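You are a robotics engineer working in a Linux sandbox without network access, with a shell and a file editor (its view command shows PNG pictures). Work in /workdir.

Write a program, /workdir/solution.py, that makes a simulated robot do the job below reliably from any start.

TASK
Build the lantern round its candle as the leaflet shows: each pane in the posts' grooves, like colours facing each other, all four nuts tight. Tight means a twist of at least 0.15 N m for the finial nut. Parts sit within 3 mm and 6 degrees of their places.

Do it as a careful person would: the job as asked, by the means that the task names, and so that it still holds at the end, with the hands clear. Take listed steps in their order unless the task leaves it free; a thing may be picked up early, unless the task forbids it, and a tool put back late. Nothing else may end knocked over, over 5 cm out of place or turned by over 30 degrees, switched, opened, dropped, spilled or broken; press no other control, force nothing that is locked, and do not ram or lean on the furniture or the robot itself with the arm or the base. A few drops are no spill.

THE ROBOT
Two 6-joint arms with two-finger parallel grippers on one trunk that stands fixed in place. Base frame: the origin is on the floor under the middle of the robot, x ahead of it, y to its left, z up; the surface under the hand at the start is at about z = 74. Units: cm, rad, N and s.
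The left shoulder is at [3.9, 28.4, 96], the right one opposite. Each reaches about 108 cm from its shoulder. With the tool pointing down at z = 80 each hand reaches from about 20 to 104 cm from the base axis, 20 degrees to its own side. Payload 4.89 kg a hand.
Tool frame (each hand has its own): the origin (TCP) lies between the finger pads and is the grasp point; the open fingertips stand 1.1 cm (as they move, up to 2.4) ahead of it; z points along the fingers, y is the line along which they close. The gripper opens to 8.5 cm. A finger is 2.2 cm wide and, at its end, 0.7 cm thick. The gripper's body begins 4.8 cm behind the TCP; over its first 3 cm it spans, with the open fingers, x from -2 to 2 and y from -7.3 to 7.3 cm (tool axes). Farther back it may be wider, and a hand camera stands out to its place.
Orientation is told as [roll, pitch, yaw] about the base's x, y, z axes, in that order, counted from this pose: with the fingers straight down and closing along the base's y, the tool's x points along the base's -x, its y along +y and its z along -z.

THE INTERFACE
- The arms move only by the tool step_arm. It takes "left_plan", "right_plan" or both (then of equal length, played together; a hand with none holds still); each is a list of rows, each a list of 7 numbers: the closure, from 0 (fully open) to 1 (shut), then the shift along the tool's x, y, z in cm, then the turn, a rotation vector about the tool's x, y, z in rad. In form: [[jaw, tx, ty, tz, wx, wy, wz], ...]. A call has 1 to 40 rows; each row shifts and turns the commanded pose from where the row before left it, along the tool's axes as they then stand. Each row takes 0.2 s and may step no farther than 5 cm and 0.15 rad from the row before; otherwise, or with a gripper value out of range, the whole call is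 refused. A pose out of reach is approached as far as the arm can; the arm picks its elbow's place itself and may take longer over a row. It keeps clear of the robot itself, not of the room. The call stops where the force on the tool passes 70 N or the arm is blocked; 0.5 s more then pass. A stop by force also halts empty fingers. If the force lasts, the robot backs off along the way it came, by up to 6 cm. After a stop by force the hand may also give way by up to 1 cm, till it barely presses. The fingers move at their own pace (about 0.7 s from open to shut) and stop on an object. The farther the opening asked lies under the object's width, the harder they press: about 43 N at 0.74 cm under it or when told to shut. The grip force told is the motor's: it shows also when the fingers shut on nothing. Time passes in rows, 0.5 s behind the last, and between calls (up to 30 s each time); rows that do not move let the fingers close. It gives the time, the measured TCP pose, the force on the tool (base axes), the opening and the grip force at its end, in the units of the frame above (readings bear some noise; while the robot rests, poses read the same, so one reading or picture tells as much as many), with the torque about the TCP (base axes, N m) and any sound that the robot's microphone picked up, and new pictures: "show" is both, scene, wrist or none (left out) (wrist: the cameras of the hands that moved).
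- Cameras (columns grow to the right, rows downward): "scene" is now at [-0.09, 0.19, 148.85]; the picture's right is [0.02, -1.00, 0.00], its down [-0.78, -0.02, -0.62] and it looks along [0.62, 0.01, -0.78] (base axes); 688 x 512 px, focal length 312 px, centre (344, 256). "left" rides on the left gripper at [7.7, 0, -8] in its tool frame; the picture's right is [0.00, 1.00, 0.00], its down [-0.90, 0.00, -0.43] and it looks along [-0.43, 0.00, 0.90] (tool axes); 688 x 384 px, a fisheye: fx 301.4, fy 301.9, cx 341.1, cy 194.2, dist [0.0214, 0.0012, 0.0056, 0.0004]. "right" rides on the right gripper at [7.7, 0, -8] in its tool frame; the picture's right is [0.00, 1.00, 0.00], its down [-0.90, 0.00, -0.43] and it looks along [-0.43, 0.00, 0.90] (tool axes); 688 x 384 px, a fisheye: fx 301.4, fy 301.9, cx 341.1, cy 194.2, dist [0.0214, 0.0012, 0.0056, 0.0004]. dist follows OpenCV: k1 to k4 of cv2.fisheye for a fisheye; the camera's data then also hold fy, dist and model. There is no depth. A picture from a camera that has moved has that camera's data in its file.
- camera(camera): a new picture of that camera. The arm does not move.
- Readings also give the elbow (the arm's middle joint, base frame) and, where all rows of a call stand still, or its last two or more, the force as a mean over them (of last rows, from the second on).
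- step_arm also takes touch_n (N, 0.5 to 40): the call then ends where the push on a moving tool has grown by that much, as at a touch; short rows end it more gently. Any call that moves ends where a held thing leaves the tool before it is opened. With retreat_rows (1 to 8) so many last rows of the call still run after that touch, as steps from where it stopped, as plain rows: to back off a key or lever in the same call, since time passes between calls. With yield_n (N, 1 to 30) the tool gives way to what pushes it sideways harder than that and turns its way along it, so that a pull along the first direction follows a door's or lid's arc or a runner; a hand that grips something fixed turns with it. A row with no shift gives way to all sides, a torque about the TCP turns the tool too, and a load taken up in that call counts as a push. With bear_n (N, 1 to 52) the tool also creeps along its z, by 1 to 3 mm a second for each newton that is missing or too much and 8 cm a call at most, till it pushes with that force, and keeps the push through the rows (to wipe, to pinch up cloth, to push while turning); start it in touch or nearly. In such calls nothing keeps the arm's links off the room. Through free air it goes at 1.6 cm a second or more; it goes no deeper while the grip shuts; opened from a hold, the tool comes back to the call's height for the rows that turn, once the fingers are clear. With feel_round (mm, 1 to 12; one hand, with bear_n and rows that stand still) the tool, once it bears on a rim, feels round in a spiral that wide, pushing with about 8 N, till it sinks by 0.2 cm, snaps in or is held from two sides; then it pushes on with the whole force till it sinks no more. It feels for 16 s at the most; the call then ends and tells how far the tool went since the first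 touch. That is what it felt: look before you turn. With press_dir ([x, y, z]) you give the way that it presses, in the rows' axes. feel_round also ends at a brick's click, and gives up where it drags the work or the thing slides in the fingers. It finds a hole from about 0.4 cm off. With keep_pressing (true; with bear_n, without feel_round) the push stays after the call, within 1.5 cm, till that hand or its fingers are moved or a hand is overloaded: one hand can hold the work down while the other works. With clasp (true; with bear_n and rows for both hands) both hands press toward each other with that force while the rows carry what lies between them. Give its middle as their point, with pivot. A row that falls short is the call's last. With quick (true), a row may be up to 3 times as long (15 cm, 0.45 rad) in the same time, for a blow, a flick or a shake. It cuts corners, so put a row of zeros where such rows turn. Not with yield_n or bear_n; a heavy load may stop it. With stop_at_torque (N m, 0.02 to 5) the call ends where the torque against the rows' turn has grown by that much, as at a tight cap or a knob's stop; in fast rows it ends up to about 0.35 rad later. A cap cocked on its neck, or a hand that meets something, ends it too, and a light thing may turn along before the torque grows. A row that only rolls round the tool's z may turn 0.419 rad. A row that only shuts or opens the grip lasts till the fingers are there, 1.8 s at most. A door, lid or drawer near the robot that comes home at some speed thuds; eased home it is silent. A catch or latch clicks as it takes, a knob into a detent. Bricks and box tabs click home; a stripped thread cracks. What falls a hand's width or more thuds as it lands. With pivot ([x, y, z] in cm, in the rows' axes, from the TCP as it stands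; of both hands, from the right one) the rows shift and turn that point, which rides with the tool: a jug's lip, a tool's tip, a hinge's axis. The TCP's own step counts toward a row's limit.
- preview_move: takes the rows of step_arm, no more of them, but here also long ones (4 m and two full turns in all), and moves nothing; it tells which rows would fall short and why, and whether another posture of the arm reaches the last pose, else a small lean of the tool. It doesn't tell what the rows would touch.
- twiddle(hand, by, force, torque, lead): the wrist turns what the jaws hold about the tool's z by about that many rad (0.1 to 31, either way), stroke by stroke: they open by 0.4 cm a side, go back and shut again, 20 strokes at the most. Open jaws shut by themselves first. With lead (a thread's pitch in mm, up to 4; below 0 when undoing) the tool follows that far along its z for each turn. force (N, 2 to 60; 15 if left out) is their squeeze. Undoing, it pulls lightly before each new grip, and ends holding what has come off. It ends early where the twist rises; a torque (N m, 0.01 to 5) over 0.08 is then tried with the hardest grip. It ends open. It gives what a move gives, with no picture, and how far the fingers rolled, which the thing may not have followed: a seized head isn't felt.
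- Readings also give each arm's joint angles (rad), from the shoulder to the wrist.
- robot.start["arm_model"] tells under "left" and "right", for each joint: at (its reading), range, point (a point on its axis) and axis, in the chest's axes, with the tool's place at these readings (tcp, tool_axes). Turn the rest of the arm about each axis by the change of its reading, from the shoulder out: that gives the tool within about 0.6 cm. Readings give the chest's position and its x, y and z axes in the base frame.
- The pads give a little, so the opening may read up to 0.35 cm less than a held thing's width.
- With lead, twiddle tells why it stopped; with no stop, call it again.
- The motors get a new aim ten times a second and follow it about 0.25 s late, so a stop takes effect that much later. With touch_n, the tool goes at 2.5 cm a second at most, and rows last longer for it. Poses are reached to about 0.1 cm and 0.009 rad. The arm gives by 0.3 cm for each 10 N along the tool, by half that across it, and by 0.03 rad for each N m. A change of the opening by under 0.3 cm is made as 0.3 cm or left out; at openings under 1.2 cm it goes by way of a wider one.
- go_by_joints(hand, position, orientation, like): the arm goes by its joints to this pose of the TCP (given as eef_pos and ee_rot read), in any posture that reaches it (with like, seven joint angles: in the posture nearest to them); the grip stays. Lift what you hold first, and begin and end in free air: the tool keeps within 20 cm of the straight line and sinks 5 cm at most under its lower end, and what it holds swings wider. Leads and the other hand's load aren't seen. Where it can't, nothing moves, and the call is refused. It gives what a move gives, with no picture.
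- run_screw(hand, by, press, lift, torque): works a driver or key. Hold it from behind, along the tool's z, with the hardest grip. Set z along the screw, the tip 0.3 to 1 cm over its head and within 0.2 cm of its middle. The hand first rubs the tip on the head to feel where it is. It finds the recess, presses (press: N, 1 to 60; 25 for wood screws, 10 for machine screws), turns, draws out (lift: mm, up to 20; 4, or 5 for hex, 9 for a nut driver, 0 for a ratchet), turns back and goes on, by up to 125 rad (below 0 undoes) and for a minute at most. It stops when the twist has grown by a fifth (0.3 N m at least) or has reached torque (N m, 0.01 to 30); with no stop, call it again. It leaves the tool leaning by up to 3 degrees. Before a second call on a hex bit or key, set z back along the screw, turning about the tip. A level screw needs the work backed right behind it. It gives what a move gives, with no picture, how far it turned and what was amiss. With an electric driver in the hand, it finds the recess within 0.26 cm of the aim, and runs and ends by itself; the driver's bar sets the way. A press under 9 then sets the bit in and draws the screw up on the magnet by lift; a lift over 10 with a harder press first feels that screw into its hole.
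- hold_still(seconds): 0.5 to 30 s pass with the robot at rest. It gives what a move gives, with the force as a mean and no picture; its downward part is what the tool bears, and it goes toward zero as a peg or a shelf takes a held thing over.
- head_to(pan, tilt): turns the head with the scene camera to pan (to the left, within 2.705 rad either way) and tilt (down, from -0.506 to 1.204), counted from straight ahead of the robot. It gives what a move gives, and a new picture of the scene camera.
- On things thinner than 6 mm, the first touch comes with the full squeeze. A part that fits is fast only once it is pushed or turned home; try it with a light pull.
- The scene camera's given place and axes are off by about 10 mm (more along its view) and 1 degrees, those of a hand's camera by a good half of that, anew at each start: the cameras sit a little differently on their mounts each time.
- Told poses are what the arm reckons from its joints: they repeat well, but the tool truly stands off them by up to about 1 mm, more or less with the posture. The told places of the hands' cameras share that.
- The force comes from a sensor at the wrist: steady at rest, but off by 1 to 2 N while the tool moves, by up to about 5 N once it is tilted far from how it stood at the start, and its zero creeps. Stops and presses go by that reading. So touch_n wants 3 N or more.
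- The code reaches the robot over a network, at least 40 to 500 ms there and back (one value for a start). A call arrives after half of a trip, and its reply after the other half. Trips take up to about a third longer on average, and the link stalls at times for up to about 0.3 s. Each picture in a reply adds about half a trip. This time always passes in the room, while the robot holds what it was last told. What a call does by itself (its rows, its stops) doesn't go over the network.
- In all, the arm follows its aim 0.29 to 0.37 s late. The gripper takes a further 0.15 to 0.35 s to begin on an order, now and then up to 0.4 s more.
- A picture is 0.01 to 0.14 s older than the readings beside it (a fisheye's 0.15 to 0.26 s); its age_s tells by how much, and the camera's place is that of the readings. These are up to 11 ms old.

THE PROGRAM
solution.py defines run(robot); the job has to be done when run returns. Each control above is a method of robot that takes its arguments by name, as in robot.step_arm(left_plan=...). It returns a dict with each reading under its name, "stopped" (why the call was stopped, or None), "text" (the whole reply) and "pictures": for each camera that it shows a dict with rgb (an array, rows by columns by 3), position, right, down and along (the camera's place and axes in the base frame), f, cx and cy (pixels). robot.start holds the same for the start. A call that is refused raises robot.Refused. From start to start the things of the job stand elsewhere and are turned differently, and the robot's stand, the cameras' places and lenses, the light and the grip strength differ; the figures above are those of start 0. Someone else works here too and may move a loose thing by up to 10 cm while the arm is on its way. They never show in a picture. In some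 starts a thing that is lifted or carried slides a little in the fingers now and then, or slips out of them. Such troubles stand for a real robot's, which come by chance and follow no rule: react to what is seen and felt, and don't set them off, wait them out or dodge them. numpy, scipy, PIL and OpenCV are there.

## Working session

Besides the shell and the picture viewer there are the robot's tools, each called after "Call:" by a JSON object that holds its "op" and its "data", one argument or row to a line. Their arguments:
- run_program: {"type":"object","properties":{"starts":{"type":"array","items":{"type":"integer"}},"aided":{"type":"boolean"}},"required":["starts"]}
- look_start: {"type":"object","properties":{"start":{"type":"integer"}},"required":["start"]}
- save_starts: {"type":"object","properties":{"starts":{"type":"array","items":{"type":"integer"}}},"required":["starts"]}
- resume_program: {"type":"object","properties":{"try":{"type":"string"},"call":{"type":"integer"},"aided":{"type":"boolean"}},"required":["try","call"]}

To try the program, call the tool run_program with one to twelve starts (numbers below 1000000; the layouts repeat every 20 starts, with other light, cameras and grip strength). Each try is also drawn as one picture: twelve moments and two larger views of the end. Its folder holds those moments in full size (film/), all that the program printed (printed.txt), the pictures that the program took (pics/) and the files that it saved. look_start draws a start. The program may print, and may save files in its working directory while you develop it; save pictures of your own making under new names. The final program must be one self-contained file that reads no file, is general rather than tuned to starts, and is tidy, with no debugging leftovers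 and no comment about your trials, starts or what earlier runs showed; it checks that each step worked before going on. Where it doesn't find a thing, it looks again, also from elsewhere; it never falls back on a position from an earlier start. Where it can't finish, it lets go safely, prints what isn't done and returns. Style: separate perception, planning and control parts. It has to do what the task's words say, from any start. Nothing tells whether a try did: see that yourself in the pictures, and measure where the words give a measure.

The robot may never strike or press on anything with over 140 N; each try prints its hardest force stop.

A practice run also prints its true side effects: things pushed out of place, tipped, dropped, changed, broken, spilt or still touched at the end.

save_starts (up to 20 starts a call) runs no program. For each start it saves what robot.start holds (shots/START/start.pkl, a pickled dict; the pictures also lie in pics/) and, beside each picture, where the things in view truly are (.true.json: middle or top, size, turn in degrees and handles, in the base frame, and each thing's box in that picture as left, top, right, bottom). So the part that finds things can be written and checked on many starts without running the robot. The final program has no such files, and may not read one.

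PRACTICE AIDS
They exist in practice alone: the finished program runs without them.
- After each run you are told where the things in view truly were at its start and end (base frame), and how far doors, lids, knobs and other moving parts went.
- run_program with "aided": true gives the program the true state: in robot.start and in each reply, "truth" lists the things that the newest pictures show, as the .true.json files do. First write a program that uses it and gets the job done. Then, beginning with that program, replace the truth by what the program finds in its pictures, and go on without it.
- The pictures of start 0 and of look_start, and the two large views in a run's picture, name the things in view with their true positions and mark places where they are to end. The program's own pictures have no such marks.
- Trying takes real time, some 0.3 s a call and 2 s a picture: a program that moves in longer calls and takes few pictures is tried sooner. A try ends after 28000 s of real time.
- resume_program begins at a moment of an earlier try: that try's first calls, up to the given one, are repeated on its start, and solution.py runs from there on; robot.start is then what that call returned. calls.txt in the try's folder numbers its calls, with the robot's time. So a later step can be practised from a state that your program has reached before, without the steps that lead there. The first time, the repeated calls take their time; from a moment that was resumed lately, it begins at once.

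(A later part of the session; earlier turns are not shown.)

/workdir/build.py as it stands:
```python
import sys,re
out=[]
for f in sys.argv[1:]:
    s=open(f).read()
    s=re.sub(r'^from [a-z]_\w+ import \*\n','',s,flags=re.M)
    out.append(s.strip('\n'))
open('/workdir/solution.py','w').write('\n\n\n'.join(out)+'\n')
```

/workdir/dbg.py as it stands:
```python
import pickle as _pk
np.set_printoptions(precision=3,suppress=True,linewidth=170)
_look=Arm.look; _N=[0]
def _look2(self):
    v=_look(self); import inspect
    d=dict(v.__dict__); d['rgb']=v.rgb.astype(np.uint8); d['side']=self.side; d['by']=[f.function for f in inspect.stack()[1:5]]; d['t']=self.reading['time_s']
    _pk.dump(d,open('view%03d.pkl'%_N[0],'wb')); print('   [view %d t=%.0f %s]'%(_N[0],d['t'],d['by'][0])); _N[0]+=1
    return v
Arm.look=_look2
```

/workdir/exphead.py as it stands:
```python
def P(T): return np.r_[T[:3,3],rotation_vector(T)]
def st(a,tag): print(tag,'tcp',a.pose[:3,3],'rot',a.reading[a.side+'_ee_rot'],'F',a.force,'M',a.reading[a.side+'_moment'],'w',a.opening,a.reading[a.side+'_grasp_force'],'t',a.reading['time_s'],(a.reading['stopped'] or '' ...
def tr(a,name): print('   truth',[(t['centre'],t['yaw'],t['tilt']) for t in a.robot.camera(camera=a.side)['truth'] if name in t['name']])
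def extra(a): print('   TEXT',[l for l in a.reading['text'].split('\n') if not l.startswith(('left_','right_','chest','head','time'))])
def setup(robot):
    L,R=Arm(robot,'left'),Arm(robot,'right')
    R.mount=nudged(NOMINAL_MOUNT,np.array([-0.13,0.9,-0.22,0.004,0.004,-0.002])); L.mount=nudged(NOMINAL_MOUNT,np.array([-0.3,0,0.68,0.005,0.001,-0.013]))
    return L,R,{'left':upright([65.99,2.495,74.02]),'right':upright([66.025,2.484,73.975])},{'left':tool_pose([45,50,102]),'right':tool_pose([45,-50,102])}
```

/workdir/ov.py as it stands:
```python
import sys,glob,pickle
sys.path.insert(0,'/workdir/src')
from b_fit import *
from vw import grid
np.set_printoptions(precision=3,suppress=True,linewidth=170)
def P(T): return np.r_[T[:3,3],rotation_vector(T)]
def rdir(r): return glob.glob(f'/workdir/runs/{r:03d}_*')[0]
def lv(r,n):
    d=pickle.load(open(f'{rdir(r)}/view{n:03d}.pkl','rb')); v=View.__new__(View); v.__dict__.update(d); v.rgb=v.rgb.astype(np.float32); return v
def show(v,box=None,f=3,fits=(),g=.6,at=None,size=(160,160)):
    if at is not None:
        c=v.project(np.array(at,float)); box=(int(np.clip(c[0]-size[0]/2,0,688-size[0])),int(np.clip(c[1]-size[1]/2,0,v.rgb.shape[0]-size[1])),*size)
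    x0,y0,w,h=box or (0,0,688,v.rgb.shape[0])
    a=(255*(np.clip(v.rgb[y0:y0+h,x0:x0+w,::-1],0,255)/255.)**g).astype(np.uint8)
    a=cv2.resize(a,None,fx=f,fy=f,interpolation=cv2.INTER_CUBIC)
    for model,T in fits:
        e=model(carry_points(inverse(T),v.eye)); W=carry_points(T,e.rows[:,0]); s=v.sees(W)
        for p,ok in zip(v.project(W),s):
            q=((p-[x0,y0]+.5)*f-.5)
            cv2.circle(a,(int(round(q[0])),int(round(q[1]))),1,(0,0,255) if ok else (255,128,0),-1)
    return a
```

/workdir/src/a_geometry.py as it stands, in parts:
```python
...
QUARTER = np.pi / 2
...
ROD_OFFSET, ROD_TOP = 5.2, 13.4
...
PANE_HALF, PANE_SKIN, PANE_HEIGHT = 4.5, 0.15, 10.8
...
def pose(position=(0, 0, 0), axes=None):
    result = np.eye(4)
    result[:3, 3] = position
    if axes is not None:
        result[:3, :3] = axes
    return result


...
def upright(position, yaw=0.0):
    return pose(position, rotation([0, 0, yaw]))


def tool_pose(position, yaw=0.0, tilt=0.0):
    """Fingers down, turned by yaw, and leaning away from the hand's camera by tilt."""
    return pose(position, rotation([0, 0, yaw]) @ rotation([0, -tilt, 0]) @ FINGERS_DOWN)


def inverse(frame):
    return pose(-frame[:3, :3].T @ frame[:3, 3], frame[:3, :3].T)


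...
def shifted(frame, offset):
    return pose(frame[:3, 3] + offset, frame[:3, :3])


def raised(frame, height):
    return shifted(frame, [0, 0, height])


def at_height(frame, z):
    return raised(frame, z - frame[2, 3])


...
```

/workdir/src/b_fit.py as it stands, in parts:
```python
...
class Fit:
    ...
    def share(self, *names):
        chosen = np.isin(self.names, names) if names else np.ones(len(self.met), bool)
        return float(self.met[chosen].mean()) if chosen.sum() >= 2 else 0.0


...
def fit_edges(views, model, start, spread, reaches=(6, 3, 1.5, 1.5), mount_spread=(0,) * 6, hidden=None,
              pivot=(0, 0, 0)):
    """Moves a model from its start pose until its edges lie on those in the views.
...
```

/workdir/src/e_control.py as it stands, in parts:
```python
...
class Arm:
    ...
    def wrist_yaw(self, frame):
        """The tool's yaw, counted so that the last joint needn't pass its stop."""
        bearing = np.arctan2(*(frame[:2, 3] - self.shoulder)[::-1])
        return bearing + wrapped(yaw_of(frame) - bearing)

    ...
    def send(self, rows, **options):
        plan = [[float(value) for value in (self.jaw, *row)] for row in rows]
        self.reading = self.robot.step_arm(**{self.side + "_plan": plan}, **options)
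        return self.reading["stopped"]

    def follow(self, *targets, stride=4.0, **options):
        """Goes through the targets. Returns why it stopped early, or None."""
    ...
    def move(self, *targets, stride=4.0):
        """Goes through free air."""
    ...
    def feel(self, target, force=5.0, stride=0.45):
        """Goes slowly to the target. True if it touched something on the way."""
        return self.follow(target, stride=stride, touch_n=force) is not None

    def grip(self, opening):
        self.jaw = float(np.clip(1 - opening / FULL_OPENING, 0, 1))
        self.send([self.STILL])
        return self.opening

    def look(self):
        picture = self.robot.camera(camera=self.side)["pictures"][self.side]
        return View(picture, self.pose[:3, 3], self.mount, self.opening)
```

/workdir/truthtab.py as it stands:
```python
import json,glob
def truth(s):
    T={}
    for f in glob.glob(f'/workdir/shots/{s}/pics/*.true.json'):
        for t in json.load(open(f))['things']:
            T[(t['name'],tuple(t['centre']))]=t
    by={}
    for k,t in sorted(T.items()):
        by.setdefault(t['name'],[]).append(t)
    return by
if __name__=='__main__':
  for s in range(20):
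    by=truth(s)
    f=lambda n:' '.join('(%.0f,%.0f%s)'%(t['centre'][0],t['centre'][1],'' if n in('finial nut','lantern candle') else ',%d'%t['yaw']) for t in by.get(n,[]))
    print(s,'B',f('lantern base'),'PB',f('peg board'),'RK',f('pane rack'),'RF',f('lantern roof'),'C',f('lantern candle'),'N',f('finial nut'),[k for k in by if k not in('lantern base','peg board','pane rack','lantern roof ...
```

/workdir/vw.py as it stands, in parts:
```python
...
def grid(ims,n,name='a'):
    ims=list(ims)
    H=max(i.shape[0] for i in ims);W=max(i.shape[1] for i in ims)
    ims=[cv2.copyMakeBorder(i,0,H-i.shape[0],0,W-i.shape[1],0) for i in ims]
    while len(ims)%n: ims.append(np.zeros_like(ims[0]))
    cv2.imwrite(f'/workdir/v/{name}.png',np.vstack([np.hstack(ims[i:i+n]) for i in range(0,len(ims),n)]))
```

```bash
cd /workdir && tail -8 runs/008_start4/calls.txt | cut -c1-250; wc -l runs/008_start4/calls.txt; cat runs/008_start4/printed.txt | cut -c1-260 | tail -90; python truthtab.py
```

```text
276 527.5 s step_arm
277 529.9 s step_arm
278 530.0 s camera
279 532.5 s step_arm
280 532.6 s camera
281 535.1 s step_arm
282 535.2 s camera
283 535.4 s camera
283 runs/008_start4/calls.txt
down tcp [66.04  7.65 85.66] rot [0.004, 0.019, 0.003] F [ 0.97 -0.14 -1.16] M [-0.03, 0.04, 0.02] w 0.29 37.9 t 340.2 
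down tcp [66.05  7.71 85.44] rot [0.004, 0.015, 0.005] F [0.7 0.7 0.5] M [-0.06, -0.12, 0.01] w 0.29 37.5 t 341.5 stopped in row 4 (right hand): the force
released tcp [66.    7.66 85.41] rot [-0.003, 0.016, 0.005] F [ 0.46  0.19 -0.31] M [-0.01, 0.03, 0.0] w 1.98 0.0 t 342.9 
   [view 5 t=345 run]
   truth [([75.8, -9.6, 80.2], 6.0, 0), ([65.9, 7.7, 80.6], 0.0, 0), ([76.2, -13.5, 80.2], 6.0, 0), ([76.6, -17.5, 80.2], 6.0, 0)]
   [view 6 t=353 run]
pane [ 76.509 -17.53   74.775   0.      0.      0.096] [0.5, 0.9807692307692307, 0.8636363636363636, 0.0]
False
   [view 7 t=357 run]
pane held tcp [ 76.53 -17.53  84.94] rot [0.001, -0.447, 0.094] F [-0.39  0.9  -1.12] M [-0.24, -0.12, -0.04] w 0.29 37.7 t 359.2 
lift tcp [ 76.5  -17.55  88.17] rot [0.004, -0.447, 0.091] F [ 0.01  1.42 -2.12] M [-0.18, -0.03, -0.1] w 0.29 38.0 t 361.4 
   [view 8 t=364 run]
   [view 9 t=367 run]
in hand [ 0.192  0.032 -0.074  0.001 -0.009 -0.001] [1.0, 1.0, 0.9615384615384616, 1.0]
err [-0.055  0.123 -0.01   0.005 -0.003  0.003]
above tcp [65.96 -2.65 96.63] rot [0.007, -0.45, -0.002] F [-0.59  1.43 -2.07] M [-0.16, -0.13, -0.09] w 0.29 37.2 t 366.6 
enter tcp [65.96 -2.66 96.31] rot [0.007, -0.452, -0.002] F [-0.2  1.7 -0.2] M [-0.21, -0.14, -0.11] w 0.29 38.3 t 368.6 stopped in row 6 (right hand): the force
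   [view 10 t=369 run]
   TEXT ["right joints allow a turn about the tool's z of: [2.618, -3.491]", 'the right tool went since the first touch: [-0.05, -0.09, -7.71]']
felt tcp [65.93 -2.75 88.59] rot [0.002, -0.44, -0.007] F [-0.39  1.4  -1.05] M [-0.13, -0.2, -0.04] w 0.29 37.9 t 378.8 
down tcp [65.96 -2.76 85.68] rot [0.002, -0.44, -0.007] F [-0.4   1.6  -1.58] M [-0.21, -0.09, -0.1] w 0.29 37.2 t 381.4 
down tcp [66.03 -2.72 85.36] rot [0.001, -0.447, -0.009] F [-1.1  1.3 -1. ] M [-0.16, -0.2, -0.08] w 0.29 38.1 t 382.8 stopped in row 4 (right hand): the force
released tcp [65.91 -2.75 85.35] rot [0.003, -0.438, -0.009] F [-0.8   1.33 -1.28] M [-0.17, -0.18, -0.1] w 1.98 0.0 t 384.2 
   [view 11 t=387 run]
   truth [([75.8, -9.6, 80.2], 6.0, 0), ([65.9, 7.7, 80.6], 0.0, 0), ([76.2, -13.5, 80.2], 6.0, 0), ([65.9, -2.7, 80.6], 0.0, 0), ([76.4, -15.5, 75.7], -84.0, 0)]
   [view 12 t=393 run]
pane [ 76.146 -13.538  74.775   0.      0.      0.102] [0.5, 0.8846153846153846, 1.0, 0.0]
False
   [view 13 t=398 run]
pane held tcp [ 76.24 -13.52  84.96] rot [0.0, -0.436, 0.106] F [-0.3   0.99 -1.15] M [-0.22, -0.1, -0.11] w 0.29 37.1 t 399.9 
lift tcp [ 76.2  -13.53  88.18] rot [0.001, -0.436, 0.106] F [-0.85  1.17 -2.64] M [-0.12, -0.22, -0.08] w 0.29 37.8 t 402.1 
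   [view 14 t=404 run]
   [view 15 t=408 run]
in hand [-0.172 -0.037  0.013 -0.003 -0.023  0.001] [1.0, 0.5, 0.8333333333333334, 1.0]
err [ 0.052 -0.012  0.03  -0.001 -0.006  0.004]
above tcp [71.22  2.57 96.69] rot [-0.001, -0.442, 1.58] F [ 0.35 -1.86 -2.56] M [0.29, -0.03, 0.01] w 0.29 38.2 t 408.5 
enter tcp [71.24  2.55 96.66] rot [-0.001, -0.444, 1.58] F [ 0.  -1.8 -1. ] M [0.38, -0.05, 0.01] w 0.29 38.1 t 410.1 stopped in row 4 (right hand): the force
   [view 16 t=410 run]
   TEXT ["right joints allow a turn about the tool's z of: [4.189, -1.745]", 'the right tool went since the first touch: [-0.15, -0.09, -7.31]']
felt tcp [71.06  2.45 89.35] rot [-0.014, -0.408, 1.585] F [ 0.21 -1.66 -0.29] M [0.23, 0.02, 0.02] w 0.29 38.0 t 423.5 
down tcp [71.08  2.49 86.39] rot [-0.014, -0.408, 1.586] F [ 0.55  1.53 -2.  ] M [0.25, 0.01, 0.03] w 0.29 37.8 t 426.1 
down tcp [71.08  2.47 85.9 ] rot [-0.014, -0.405, 1.586] F [ 0.3 -1.1 -0.8] M [0.17, -0.01, 0.01] w 0.29 38.1 t 427.4 stopped in row 3 (right hand): the force
released tcp [71.08  2.41 85.91] rot [-0.014, -0.405, 1.586] F [ 0.16 -1.23 -1.56] M [0.26, -0.06, -0.03] w 1.98 0.1 t 428.8 
   [view 17 t=430 run]
   truth [([75.8, -9.6, 80.2], 6.0, 0), ([65.9, 7.7, 80.6], 1.0, 0), ([71.2, 2.4, 80.6], 91.0, 0), ([65.9, -2.7, 80.6], 0.0, 0)]
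   [view 18 t=439 run]
pane [75.816 -9.567 74.775  0.     0.     0.098] [0.65, 1.0, 0.7692307692307693, 1.0]
False
   [view 19 t=443 run]
pane held tcp [75.79 -9.66 84.99] rot [0.0, 0.004, 0.098] F [-0.19  0.14 -0.54] M [0.09, -0.04, 0.02] w 0.29 38.1 t 445.0 
lift tcp [75.81 -9.65 88.18] rot [-0.002, 0.004, 0.098] F [-0.16  0.15 -1.51] M [-0.03, -0.03, -0.02] w 0.29 38.5 t 447.2 
   [view 20 t=449 run]
   [view 21 t=455 run]
in hand [-0.472 -0.168  0.097 -0.008  0.037 -0.001] [1.0, 1.0, 0.8214285714285714, 1.0]
err [ 0.061  0.026  0.01   0.002 -0.001 -0.001]
above tcp [60.91  2.5  96.7 ] rot [0.002, 0.003, 1.569] F [ 0.06  0.1  -1.8 ] M [-0.04, -0.04, 0.01] w 0.29 37.6 t 455.1 
enter tcp [60.95  2.49 96.4 ] rot [0.002, 0.003, 1.569] F [ 0.5  0.  -0.6] M [-0.04, 0.03, 0.01] w 0.29 37.1 t 457.1 stopped in row 6 (right hand): the force
   [view 22 t=457 run]
   TEXT ["right joints allow a turn about the tool's z of: [4.014, -1.92]", 'the right tool went since the first touch: [-0.13, 0.01, -7.71]']
felt tcp [60.83  2.51 88.69] rot [0.002, 0.003, 1.569] F [ 0.14  0.12 -0.56] M [-0.06, -0.06, 0.01] w 0.29 37.6 t 467.5 
down tcp [60.77  2.51 85.68] rot [0.002, 0.003, 1.569] F [ 0.46  0.04 -1.47] M [0.0, 0.05, 0.0] w 0.29 37.8 t 470.1 
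down tcp [60.79  2.52 85.4 ] rot [0.002, 0.003, 1.569] F [-0.2  0.6  0.2] M [-0.1, -0.03, 0.0] w 0.29 37.5 t 471.4 stopped in row 3 (right hand): the force
released tcp [60.79  2.51 85.4 ] rot [0.002, 0.003, 1.569] F [ 0.04  0.36 -0.75] M [-0.09, 0.0, 0.0] w 1.98 0.1 t 472.8 
   [view 23 t=474 run]
   truth [([60.8, 2.5, 80.6], 90.0, 0), ([65.9, 7.7, 80.6], 1.0, 0), ([71.2, 2.4, 80.6], 91.0, 0), ([65.9, -2.7, 80.6], 0.0, 0)]
   [view 24 t=490 run]
roof [48.795 20.876 74.02   0.     0.    -0.073] [1.0, 0.7368421052631579]
False
   [view 25 t=494 run]
roof held tcp [48.84 20.93 78.67] rot [0.0, -0.002, -0.075] F [-0.26  0.17  1.16] M [0.03, 0.11, 0.0] w 3.58 42.7 t 497.2 
lift tcp [48.79 20.92 93.67] rot [0.0, -0.002, -0.075] F [-0.3   0.   -2.11] M [0.04, -0.02, -0.01] w 3.58 42.5 t 499.6 
   [view 26 t=500 run]
   [view 27 t=503 run]
in hand [ 0.001  0.039 -0.015  0.015  0.001  0.002] [0.8, 0.3333333333333333]
err [-0.087 -0.031  0.03  -0.002 -0.003 -0.01 ]
enter tcp [65.97  2.52 91.59] rot [-0.002, -0.009, -0.009] F [ 0.7 -0.5 -1.6] M [0.08, 0.08, 0.0] w 3.58 42.8 t 505.6 stopped in row 9 (left hand): the force 
   [view 28 t=506 run]
   [view 29 t=509 run]
   truth [([66.0, 2.5, 88.3], 0.0, 0)]
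   [view 30 t=521 run]
nut [ 54.218 -12.685  73.975   0.      0.      0.   ] 0.7
False
   [view 31 t=526 run]
nut held tcp [ 54.19 -12.72  76.64] rot [0.002, -0.002, 0.002] F [-0.05  0.09 -0.62] M [-0.03, 0.0, 0.0] w 2.4 43.1 t 527.5 
   [view 32 t=530 run]
   [view 33 t=532 run]
err [-0.027 -0.049  0.02   0.     0.     0.   ]
nut touch tcp [60.79 -2.74 89.76] rot [0.003, 0.0, 0.002] F [ 2.2  2.  -0.5] M [-0.05, 0.12, 0.01] w 2.4 43.4 t 535.1 stopped in row 9 (right hand): the force
   [view 34 t=535 run]
   truth [([66.6, -12.1, 75.1], -30.0, 0), ([60.8, -2.7, 88.2], -113.0, 0), ([69.1, -32.4, 75.1], -145.0, 0), ([47.8, -13.1, 75.1], -46.0, 0)]
0 B  PB (72,24,-53) RK (64,-25,-91) RF (46,6,128) C (44,-25) N (44,-11) (54,-15) (66,11) (72,-18) [] {(9.0, 0.3, 10.8), (2.0, 2.0, 11.0), (4.4, 4.4, 5.8)}
1 B (76,-2,-90) PB  RK (75,-23,-86) RF (68,21,129) C (57,-5) N (48,-27) (71,-35) (85,-38) (86,-16) [] {(9.0, 0.3, 10.8), (2.0, 2.0, 11.0), (4.4, 4.4, 5.8)}
2 B (71,12,-90) PB  RK (77,-9,-74) RF (49,31,-133) C (53,16) N (61,18) (82,15) (83,4) (87,-8) [] {(9.0, 0.3, 10.8), (2.0, 2.0, 11.0), (4.4, 4.4, 5.8)}
3 B  PB (77,21,-61) RK (84,-21,-86) RF (54,12,97) C (56,-2) N (57,-24) (63,-11) (66,-24) (71,-16) [] {(9.0, 0.3, 10.8), (2.0, 2.0, 11.0), (4.4, 4.4, 5.8)}
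4 B (66,2,-90) PB (70,17,-94) RK  RF (49,21,-4) C (56,-33) N (48,-13) (54,-13) (67,-12) (69,-32) [] {(9.0, 0.3, 10.8), (2.0, 2.0, 11.0), (4.4, 4.4, 5.8)}
5 B  PB (86,23,-77) RK  RF (57,20,68) C (60,-8) N (52,-5) (67,-35) (72,14) (89,-5) [] {(9.0, 0.3, 10.8), (2.0, 2.0, 11.0), (4.4, 4.4, 5.8)}
6 B  PB (67,23,-86) RK (74,-21,-64) RF (45,6,-57) C (59,-24) N (42,-24) (58,-13) (61,-30) (78,-2) [] {(9.0, 0.3, 10.8), (2.0, 2.0, 11.0), (4.4, 4.4, 5.8)}
7 B (76,12,-90) PB  RK (80,-6,-95) RF (60,35,-37) C (83,-27) N (60,-24) (62,-15) (66,-1) (71,-14) [] {(9.0, 0.3, 10.8), (2.0, 2.0, 11.0), (4.4, 4.4, 5.8)}
8 B  PB (72,33,-81) RK (74,-12,-125) RF (45,33,-167) C (52,20) N (45,10) (48,-18) (48,-3) (57,-9) [] {(9.0, 0.3, 10.8), (2.0, 2.0, 11.0), (4.4, 4.4, 5.8)}
9 B  PB (70,18,-81) RK (73,-15,-96) RF (55,20,92) C (45,-15) N (61,-9) (62,-18) (74,-32) (85,2) [] {(9.0, 0.3, 10.8), (2.0, 2.0, 11.0), (4.4, 4.4, 5.8)}
10 B  PB (74,13,-82) RK (68,-22,-114) RF (58,17,-95) C (56,-22) N (52,-0) (65,-34) (70,-38) (80,-19) [] {(9.0, 0.3, 10.8), (2.0, 2.0, 11.0), (4.4, 4.4, 5.8)}
11 B  PB (73,18,-105) RK (75,-22,-84) RF (46,15,110) C (61,-32) N (52,-3) (62,-17) (79,-6) (86,-32) [] {(9.0, 0.3, 10.8), (2.0, 2.0, 11.0), (4.4, 4.4, 5.8)}
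12 B  PB (69,17,-81) RK (75,-28,-95) RF (40,14,131) C (59,-16) N (53,-6) (55,-24) (76,-39) (76,-5) [] {(9.0, 0.3, 10.8), (2.0, 2.0, 11.0), (4.4, 4.4, 5.8)}
13 B  PB  RK (78,-29,-116) RF (63,18,-70) C (93,-30) N (61,-23) (66,-2) (93,-14) (102,-41) [] {(9.0, 0.3, 10.8), (2.0, 2.0, 11.0), (4.4, 4.4, 5.8)}
14 B (66,-2,-90) PB  RK (66,-30,-105) RF (53,23,-157) C (48,-40) N (48,-5) (52,-13) (60,11) (72,-14) [] {(9.0, 0.3, 10.8), (2.0, 2.0, 11.0), (4.4, 4.4, 5.8)}
15 B (71,8,-90) PB  RK (67,-16,-88) RF (57,29,109) C (84,5) N (44,-7) (79,-26) (85,-5) (95,-23) [] {(9.0, 0.3, 10.8), (2.0, 2.0, 11.0), (4.4, 4.4, 5.8)}
16 B  PB (80,24,-56) RK (67,-17,-54) RF (58,22,-154) C (48,7) N (53,-25) (54,-2) (56,10) (59,-2) [] {(9.0, 0.3, 10.8), (2.0, 2.0, 11.0), (4.4, 4.4, 5.8)}
17 B (71,8,-90) PB (77,30,-58) RK  RF (49,17,-110) C (71,-11) N (44,-21) (51,-17) (60,-12) (85,10) [] {(9.0, 0.3, 10.8), (2.0, 2.0, 11.0), (4.4, 4.4, 5.8)}
18 B (76,8,-90) PB  RK (77,-10,-92) RF (62,35,-100) C (88,11) N (57,-20) (58,3) (64,-3) (74,-30) [] {(9.0, 0.3, 10.8), (2.0, 2.0, 11.0), (4.4, 4.4, 5.8)}
19 B (71,8,-90) PB  RK (74,-12,-90) RF (59,35,80) C (85,-6) N (50,1) (57,-18) (58,12) (58,18) [] {(9.0, 0.3, 10.8), (2.0, 2.0, 11.0), (4.4, 4.4, 5.8)}
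```

```bash
cd /workdir && cat vw.py && python -c "
from ov import *
V=[lv(8,n) for n in (30,31,32,33,34)]
grid([show(v,f=1,g=.8) for v in V]+[show(lv(8,29),f=1,g=.8)],2)
"
```

```text
import pickle,cv2,numpy as np
def load(r): 
    import glob
    return pickle.load(open(glob.glob(f'/workdir/runs/{r:03d}_*/shots.pkl')[0],'rb'))
def z(im,x0,y0,w,h,f,g=.6):
    a=im[y0:y0+h,x0:x0+w,::-1]
    a=(255*(a/255.)**g).astype(np.uint8)
    return cv2.resize(a,None,fx=f,fy=f,interpolation=cv2.INTER_CUBIC)
def grid(ims,n,name='a'):
    ims=list(ims)
    H=max(i.shape[0] for i in ims);W=max(i.shape[1] for i in ims)
    ims=[cv2.copyMakeBorder(i,0,H-i.shape[0],0,W-i.shape[1],0) for i in ims]
    while len(ims)%n: ims.append(np.zeros_like(ims[0]))
    cv2.imwrite(f'/workdir/v/{name}.png',np.vstack([np.hstack(ims[i:i+n]) for i in range(0,len(ims),n)]))
```

View /workdir/v/a.png

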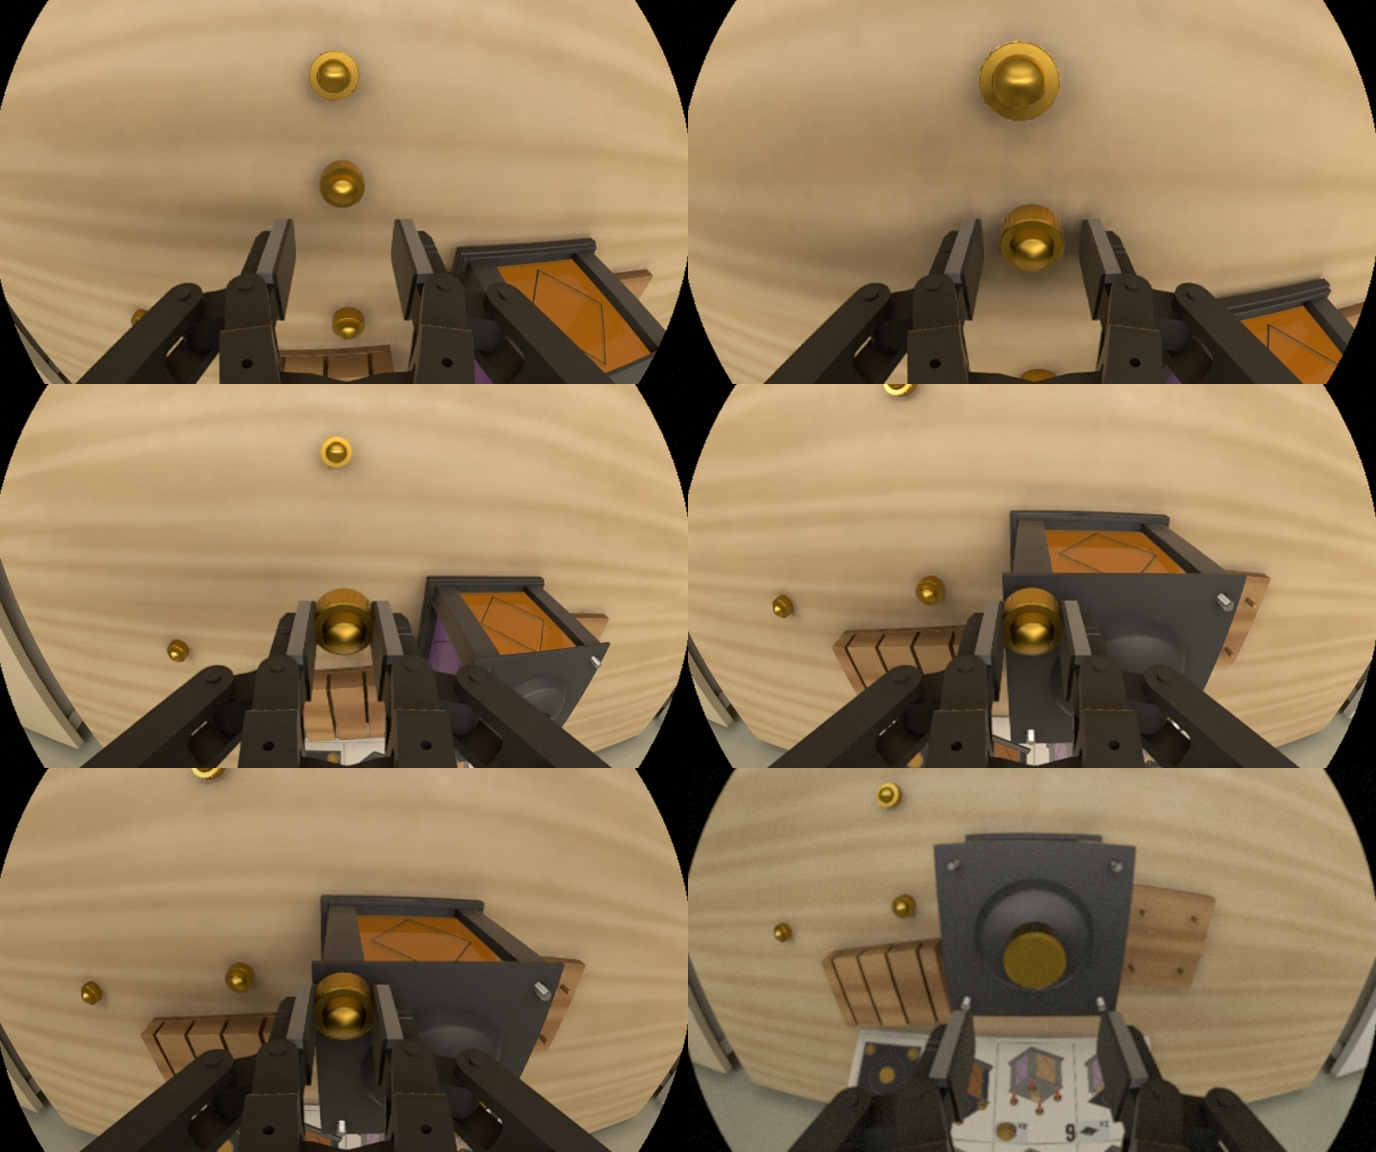

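```bash
cd /workdir && cat > exp7.py <<'EOF'
def run(robot):
    L,R,B,park=setup(robot)
    R.jaw=1.0
    st(R,'start')
    def tw(**k):
        R.reading=robot.twiddle(hand='right',**k); st(R,'tw %s'%k); extra(R); tr(R,'nut'); R.aim=R.pose
    tw(by=12,force=15,lead=1.0,torque=0.25); R.look()
    tw(by=31,force=15,lead=1.0,torque=0.25); R.look()
    tw(by=31,force=15,lead=1.0,torque=0.25); R.look()
    print({k:v for k,v in R.reading.items() if k not in('text','pictures','truth')})
EOF
python build.py src/a_geometry.py src/b_fit.py src/e_control.py dbg.py exphead.py exp7.py
```

```text
(no output)
```

Call:
{"op": "resume_program", "data": {
  "try": "008_start4",
  "call": 283,
  "aided": true
}}

```text
start 4: the program ran to its end; ended at 724 s after 9 calls; force stops 0; side effects: ln nut1 is still touched; picture: runs/009_start4/film.png
truly, at the start (base frame, cm): lantern candle middle [55.6, -33.1, 76.9], turned -29.0 degrees; grooved post middle [67.4, 20.9, 80.9], turned -94.0 degrees; grooved post middle [66.9, 14.3, 80.9], turned -94.0 degrees; grooved post middle [73.9, 20.4, 80.9], turned -94.0 degrees; grooved post middle [73.5, 13.9, 80.9], turned -94.0 degrees; amber pane middle [75.8, -9.6, 80.2], turned 6.0 degrees; violet pane middle [77.0, -21.5, 80.2], turned 6.0 degrees; amber pane middle [76.2, -13.5, 80.2], turned 6.0 degrees; violet pane middle [76.6, -17.5, 80.2], turned 6.0 degrees; lantern roof middle [48.8, 20.9, 76.1], turned -4.0 degrees; finial nut middle [66.6, -12.1, 75.1], turned -30.0 degrees; finial nut middle [54.1, -12.7, 75.1], turned -108.0 degrees; finial nut middle [69.1, -32.4, 75.1], turned -145.0 degrees; finial nut middle [47.8, -13.1, 75.1], turned -46.0 degrees; peg board middle [70.4, 17.4,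 75.5], turned -94.0 degrees; lantern base middle [66.0, 2.5, 80.7], turned -90.0 degrees
truly, at the end (base frame, cm): lantern candle middle [65.8, 2.4, 78.1], turned -32.0 degrees; grooved post middle [60.7, 7.7, 80.7], turned -91.0 degrees; grooved post middle [60.6, -2.8, 80.7], turned 1.0 degrees; grooved post middle [71.1, 7.6, 80.7], turned 179.0 degrees; grooved post middle [70.9, -2.8, 80.7], turned 89.0 degrees; amber pane middle [60.6, 2.5, 80.6], turned 89.0 degrees; violet pane middle [65.9, 7.6, 80.6], turned 0.0 degrees; amber pane middle [71.0, 2.4, 80.6], turned 90.0 degrees; violet pane middle [65.8, -2.7, 80.6], turned -1.0 degrees; lantern roof middle [48.8, 21.2, 76.1], turned -4.0 degrees; finial nut middle [66.6, -12.1, 75.1], turned -30.0 degrees; finial nut middle [60.6, -2.7, 87.6], turned 120.0 degrees; finial nut middle [69.1, -32.4, 75.1], turned -145.0 degrees; finial nut middle [47.8, -13.1, 75.1], turned -46.0 degrees; lantern base middle [65.9, 2.4, 80.7], turned -91.0 degrees; pane rack middle [76.3, -15.1, 75.7], turned -84.0 degrees
start tcp [60.74 -2.8  90.01] rot [0.037, 0.016, 0.009] F [ 0.3  0.  -1.1] M [-0.02, 0.02, 0.01] w 2.4 42.9 t 545.3 
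tw {'by': 12, 'force': 15, 'lead': 1.0, 'torque': 0.25} tcp [60.82 -2.82 90.06] rot [0.06, -0.002, 0.578] F [ 0.04 -0.64 -0.99] M [0.09, 0.0, 0.0] w 3.65 0.1 t 598.8 
   TEXT ['fingers rolled: 12.008', 'strokes: 6']
   truth [([66.6, -12.1, 75.1], -30.0, 0), ([60.8, -2.7, 88.1], -79.0, 0), ([69.1, -32.4, 75.1], -145.0, 0), ([47.8, -13.1, 75.1], -46.0, 0)]
   [view 0 t=599 run]
tw {'by': 31, 'force': 15, 'lead': 1.0, 'torque': 0.25} tcp [60.73 -2.81 89.9 ] rot [-0.04, 0.019, -2.209] F [ 0.52 -0.45 -1.16] M [0.08, 0.11, 0.0] w 3.71 0.0 t 669.0 
   TEXT ['fingers rolled: 18.5', 'strokes: 7']
   truth [([66.6, -12.1, 75.1], -30.0, 0), ([60.7, -2.7, 87.8], -59.0, 0), ([69.1, -32.4, 75.1], -145.0, 0), ([47.8, -13.1, 75.1], -46.0, 0)]
   [view 1 t=669 run]
tw {'by': 31, 'force': 15, 'lead': 1.0, 'torque': 0.25} tcp [60.74 -2.81 90.3 ] rot [0.051, -0.021, 0.936] F [-0.15 -0.21  1.4 ] M [0.03, -0.03, -0.01] w 1.6 42.9 t 724.1 the grip shut on nothing
   TEXT ['fingers rolled: 9.425', 'strokes: 4', 'stopped: the grip shut on nothing']
   truth [([66.6, -12.1, 75.1], -30.0, 0), ([60.6, -2.7, 87.6], 120.0, 0), ([69.1, -32.4, 75.1], -145.0, 0), ([47.8, -13.1, 75.1], -46.0, 0)]
   [view 2 t=724 run]
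{'stopped': 'the grip shut on nothing', 'time_s': 724.1, 'left_eef_pos': [44.97, 49.94, 99.11], 'left_ee_rot': [0.003, 0.002, 0.002], 'left_ft_force': [-0.2, 0.2, 0.0], 'left_mean force': [-0.25, 0.25, 0.19], 'left_moment': [-0.01, -0.04, 0.01], 'left_width': 4.99, 'left_grasp_force': 0.0, 'left_joint angles': [-0.543, -0.215, 0.0, 2.157, 1.941, 1.574, -0.541], 'left_elbow': [-1.4, 36.71, 137.5], 'right_eef_pos': [60.74, -2.81, 90.3], 'right_ee_rot': [0.051, -0.021, 0.936], 'right_ft_force': [0.2, -0.2, -0.8], 'right_mean force': [-0.15, -0.21, 1.4], 'right_moment': [0.03, -0.03, -0.01], 'right_width': 1.6, 'right_grasp_force': 42.9, 'right_joint angles': [0.401, 0.522, 0.0, 1.534, 2.049, 1.517, -0.534], 'right_elbow': [25.31, -33.09, 132.79], 'chest position': [-0.01, 0.0, 95.99], 'chest axes': [[1.0, 0.0, 0.0], [0.0, 1.0, 0.0], [0.0, 0.0, 1.0]], 'head pan, tilt': [-0.054, 0.871], 'fingers rolled': 9.425, 'strokes': 4}
```

View /workdir/runs/009_start4/film.png

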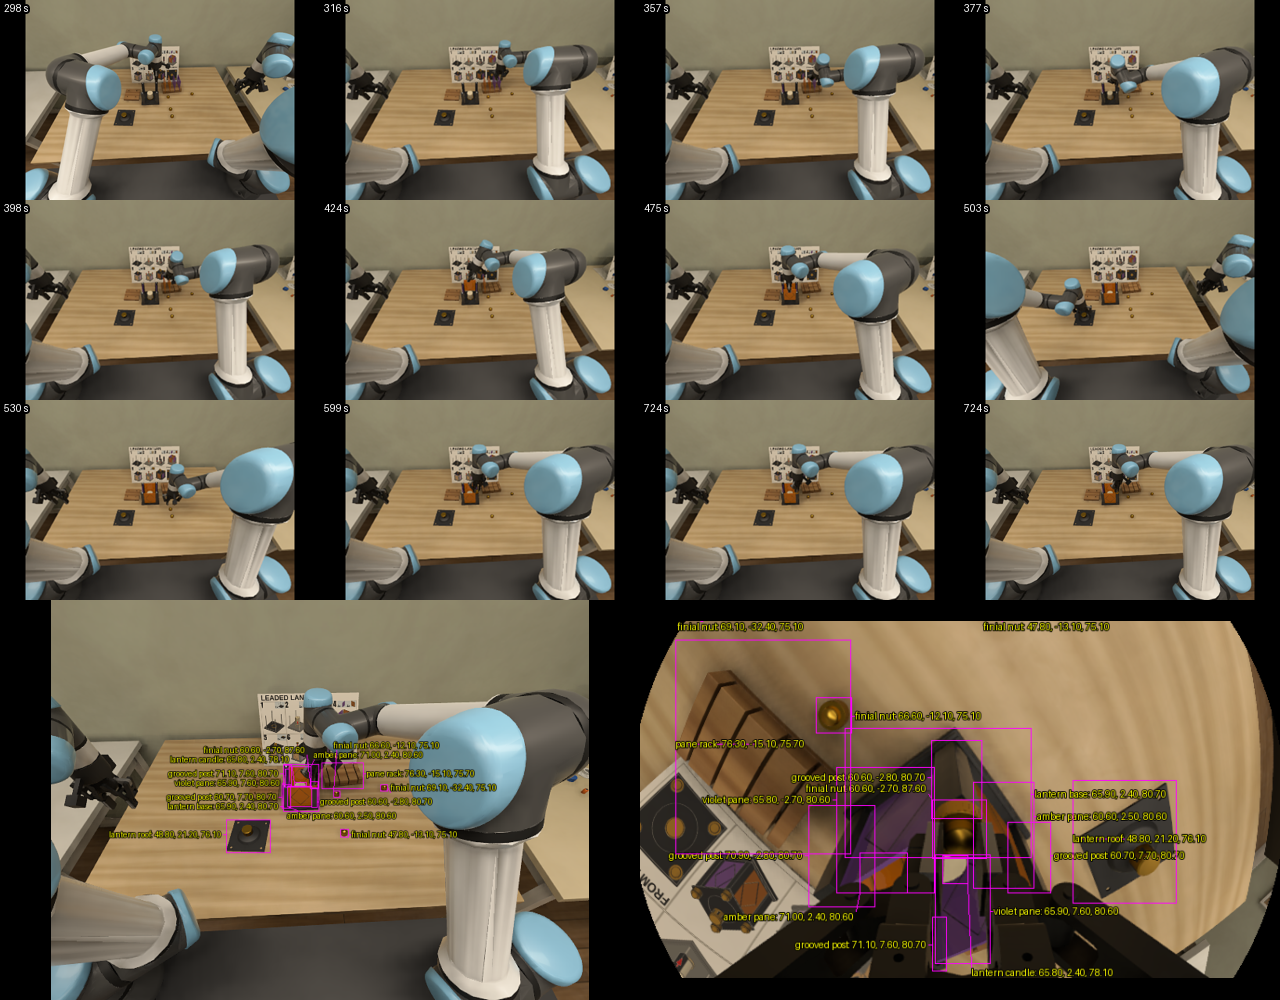

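```bash
cd /workdir && python -c "
from ov import *
V=[lv(9,n) for n in (0,1,2)]
grid([show(v,f=1,g=.8) for v in V],2)
"; tail -45 runs/009_start4/calls.txt
```

```text
248 482.8 s camera
249 484.5 s step_arm
250 488.9 s step_arm
251 490.3 s step_arm
252 491.9 s step_arm
253 496.1 s step_arm
254 497.5 s step_arm
255 497.6 s camera
256 502.5 s step_arm
257 502.7 s camera
258 505.0 s step_arm
259 506.7 s step_arm
260 506.9 s camera
261 510.1 s step_arm
262 510.2 s camera
263 514.4 s step_arm
264 514.5 s camera
265 516.1 s step_arm
266 517.8 s step_arm
267 517.9 s camera
268 518.1 s camera
269 522.5 s step_arm
270 524.0 s step_arm
271 525.6 s step_arm
272 530.4 s step_arm
273 530.5 s camera
274 534.6 s step_arm
275 534.7 s camera
276 536.9 s step_arm
277 539.3 s step_arm
278 539.4 s camera
279 541.9 s step_arm
280 542.0 s camera
281 545.0 s step_arm
282 545.1 s camera
283 545.3 s camera
284 598.8 s twiddle
285 598.9 s camera
286 599.1 s camera
287 669.0 s twiddle
288 669.1 s camera
289 669.3 s camera
290 724.1 s twiddle
291 724.2 s camera
292 724.4 s camera
```

View /workdir/v/a.png

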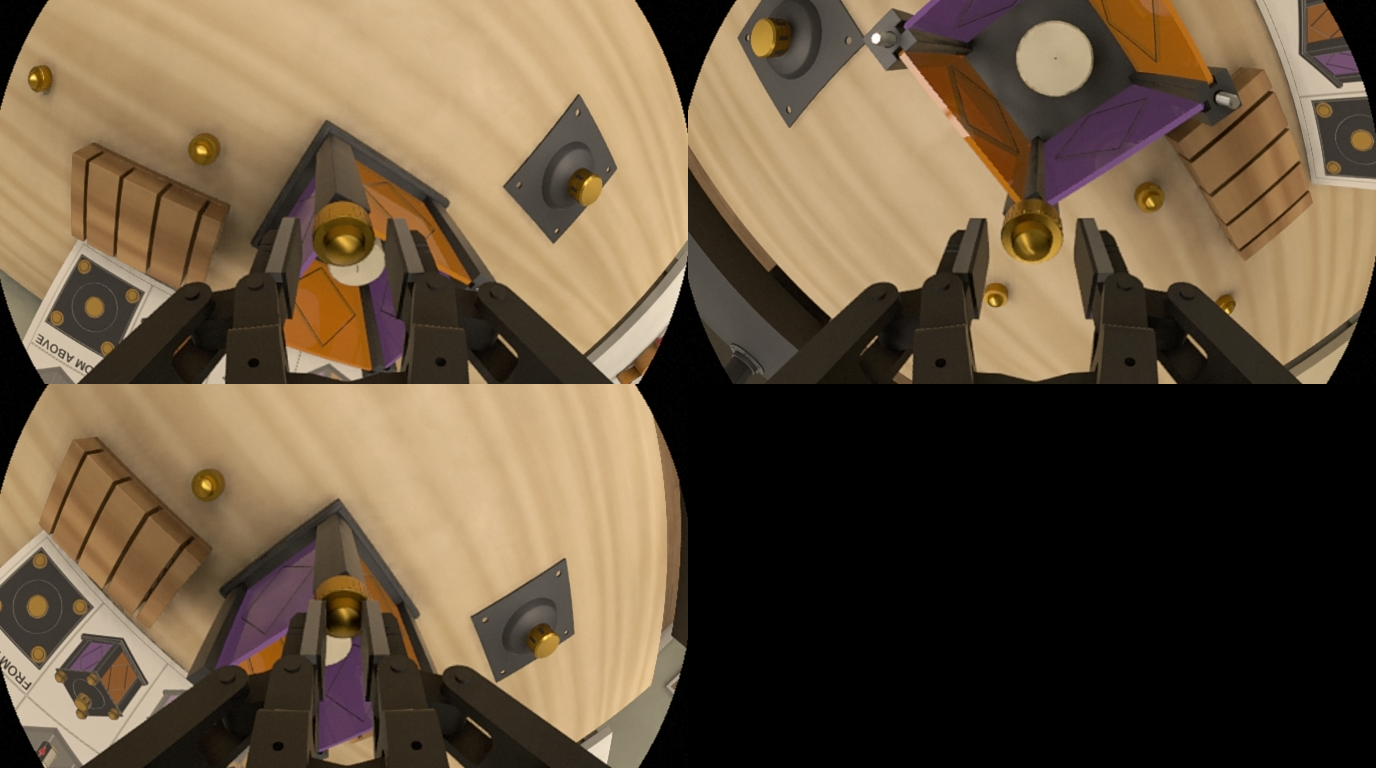

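```bash
cd /workdir && cat > exp8.py <<'EOF'
def centred(held):
    x=held[:3,0]*[1,0,1]; z=held[:3,2]*[1,0,1]; z/=np.linalg.norm(z); y=np.array([0,np.sign(held[1,1]),0.])
    return pose(held[:3,3]*[1,0,1],np.column_stack([np.cross(y,z),y,z]))
def settle(a,goal,held):
    for k in range(3):
        e=(goal[:3,3]-(a.pose@held)[:3,3])*[1,1,0]
        if np.abs(e).max()<.03: break
        a.follow(shifted(a.aim,e))
    print('   settle',k,P(inverse(goal)@a.pose@held))
def run(robot):
    L,R,B,park=setup(robot)
    L.move(park['left']); z=B['right'][2,3]
    for (px,py),(gx,gy,gyaw),tilt in(((77,-21.5),(0,5.2,0),0),((76.6,-17.5),(0,-5.2,0),.44),((76.2,-13.5),(5.2,0,QUARTER),.44),((75.8,-9.6),(-5.2,0,QUARTER),0)):
        R.grip(2.6); T=upright([px,py,z+.8],.105); G=tool_pose([0,0,PANE_HEIGHT-.6],0,tilt)
        R.move(at_height(T@G,98),raised(T@G,7)); v=R.look()
        f=fit_edges([v],pane_edges,T,(.5,.5,0,0,0,.05))
        R.move(raised(f.pose@G,3.8)); R.feel(f.pose@G); R.grip(0)
        held=centred(inverse(R.pose)@f.pose)
        R.move(raised(f.pose@G,3.2),stride=.8); R.move(raised(f.pose@G,13))
        goal=B['right']@upright([gx,gy,12.2+.3],gyaw)
        R.move(raised(goal,1.3)@inverse(held),goal@inverse(held)); v=R.look()
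        f=fit_edges([v],pane_edges,v.tool@held,(.2,.01,.3,.001,.03,.001),pivot=(0,0,11)); print('in hand',P(inverse(v.tool@held)@f.pose),[f.share(n) for n in('end','top','flank','foot')])
        settle(R,goal,held)
        t=R.feel(raised(R.aim,-1.5),4,.15); st(R,'enter')
        if t:
            R.look(); R.send([R.STILL]*3,bear_n=5,feel_round=3,press_dir=list(R.pose[:3,:3].T@[0,0,-1.])); extra(R); R.aim=R.pose
        for k in range(4):
            t=R.feel(raised(R.aim,-3),6)
            if t: break
        R.grip(2); st(R,'released'); R.move(raised(R.aim,7)); R.look()
        R.move(at_height(R.aim,98))
    R.move(park['right']); z=B['left'][2,3]
    L.grip(5.5); T=upright([48.8,20.9,z],-.07); G=tool_pose([0,0,4.6])
    L.move(at_height(T@G,98),raised(T@G,8)); v=L.look()
    f=fit_edges([v],roof_edges,T,(.5,.5,0,0,0,.05))
    L.feel(f.pose@G); L.grip(0); st(L,'roof held'); held=inverse(L.pose)@f.pose; held[1,3]=0
    L.move(raised(f.pose@G,15))
    goal=B['left']@upright([0,0,ROD_TOP+.3])
    L.move(raised(goal,1.3)@inverse(held),goal@inverse(held)); settle(L,goal,held)
    t=L.feel(raised(L.aim,-2),8,.15); st(L,'enter'); L.grip(5); L.move(raised(L.aim,7)); L.look(); tr(L,'roof'); tr(L,'base')
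    L.move(park['left'])
    for n,((px,py),(sx,sy)) in enumerate((((54.1,-12.7),(-1,-1)),((47.8,-13.1),(1,-1)),((66.6,-12.1),(-1,1)))):
        R.grip(4.2); z=B['right'][2,3]; T=upright([px,py,z]); G=tool_pose([0,0,2.65])
        R.move(at_height(T@G,98),raised(T@G,6)); v=R.look()
        f=fit_edges([v],nut_edges,T,(.5,.5,0,0,0,0)); print('nut',P(f.pose),f.share())
        R.feel(f.pose@G); R.grip(0); st(R,'nut held'); held=inverse(R.pose)@f.pose; held[1,3]=0; R.look()
        R.move(raised(f.pose@G,19))
        goal=B['right']@upright([sx*5.2,sy*5.2,ROD_TOP+.3]); bearing=np.arctan2(*(goal[:2,3]-R.shoulder)[::-1])
        goal=goal@upright([0,0,0],bearing+2.6)
        R.move(raised(goal,4.3)@inverse(held),goal@inverse(held)); settle(R,goal,held); extra(R)
        t=R.feel(raised(R.aim,-1),3,.1); st(R,'nut touch'); tr(R,'nut')
        roll=lambda a,dz=0:[0,0,dz,0,0,a]
        for k in range(10):
            if n==0 or k==0: s=R.send([roll(.4)]*13+[R.STILL],bear_n=3,stop_at_torque=.1)
            else: s=R.send([roll(.4,.1*.4/6.283)]*13+[R.STILL],stop_at_torque=.1)
            st(R,'stroke %d'%k)
            if s: break
            R.grip(3.4); R.send([roll(-.4)]*13+[R.STILL]); R.grip(0)
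        print(R.reading['stopped']); tr(R,'nut'); tr(R,'base')
        R.aim=R.pose; y0=R.wrist_yaw(R.pose); R.grip(3.4); R.move(tool_pose(R.pose[:3,3],bearing+1.5)); R.grip(0); st(R,'regrip')
        for k in range(14):
            R.send([roll(.02)]*2+[R.STILL]); m=R.reading['right_moment']; print('   ',R.reading['right_ee_rot'][2],m,R.force,R.reading.get('sound',''))
            if abs(m[2])>(.3,.45,.7)[n]: break
        tr(R,'nut'); tr(R,'base'); extra(R)
        R.grip(3.6); R.aim=R.pose; R.move(raised(R.aim,8)); R.look()
    print(R.robot.camera(camera='scene')['truth'])
EOF
python build.py src/a_geometry.py src/b_fit.py src/e_control.py dbg.py exphead.py exp8.py
```

```text
(no output)
```

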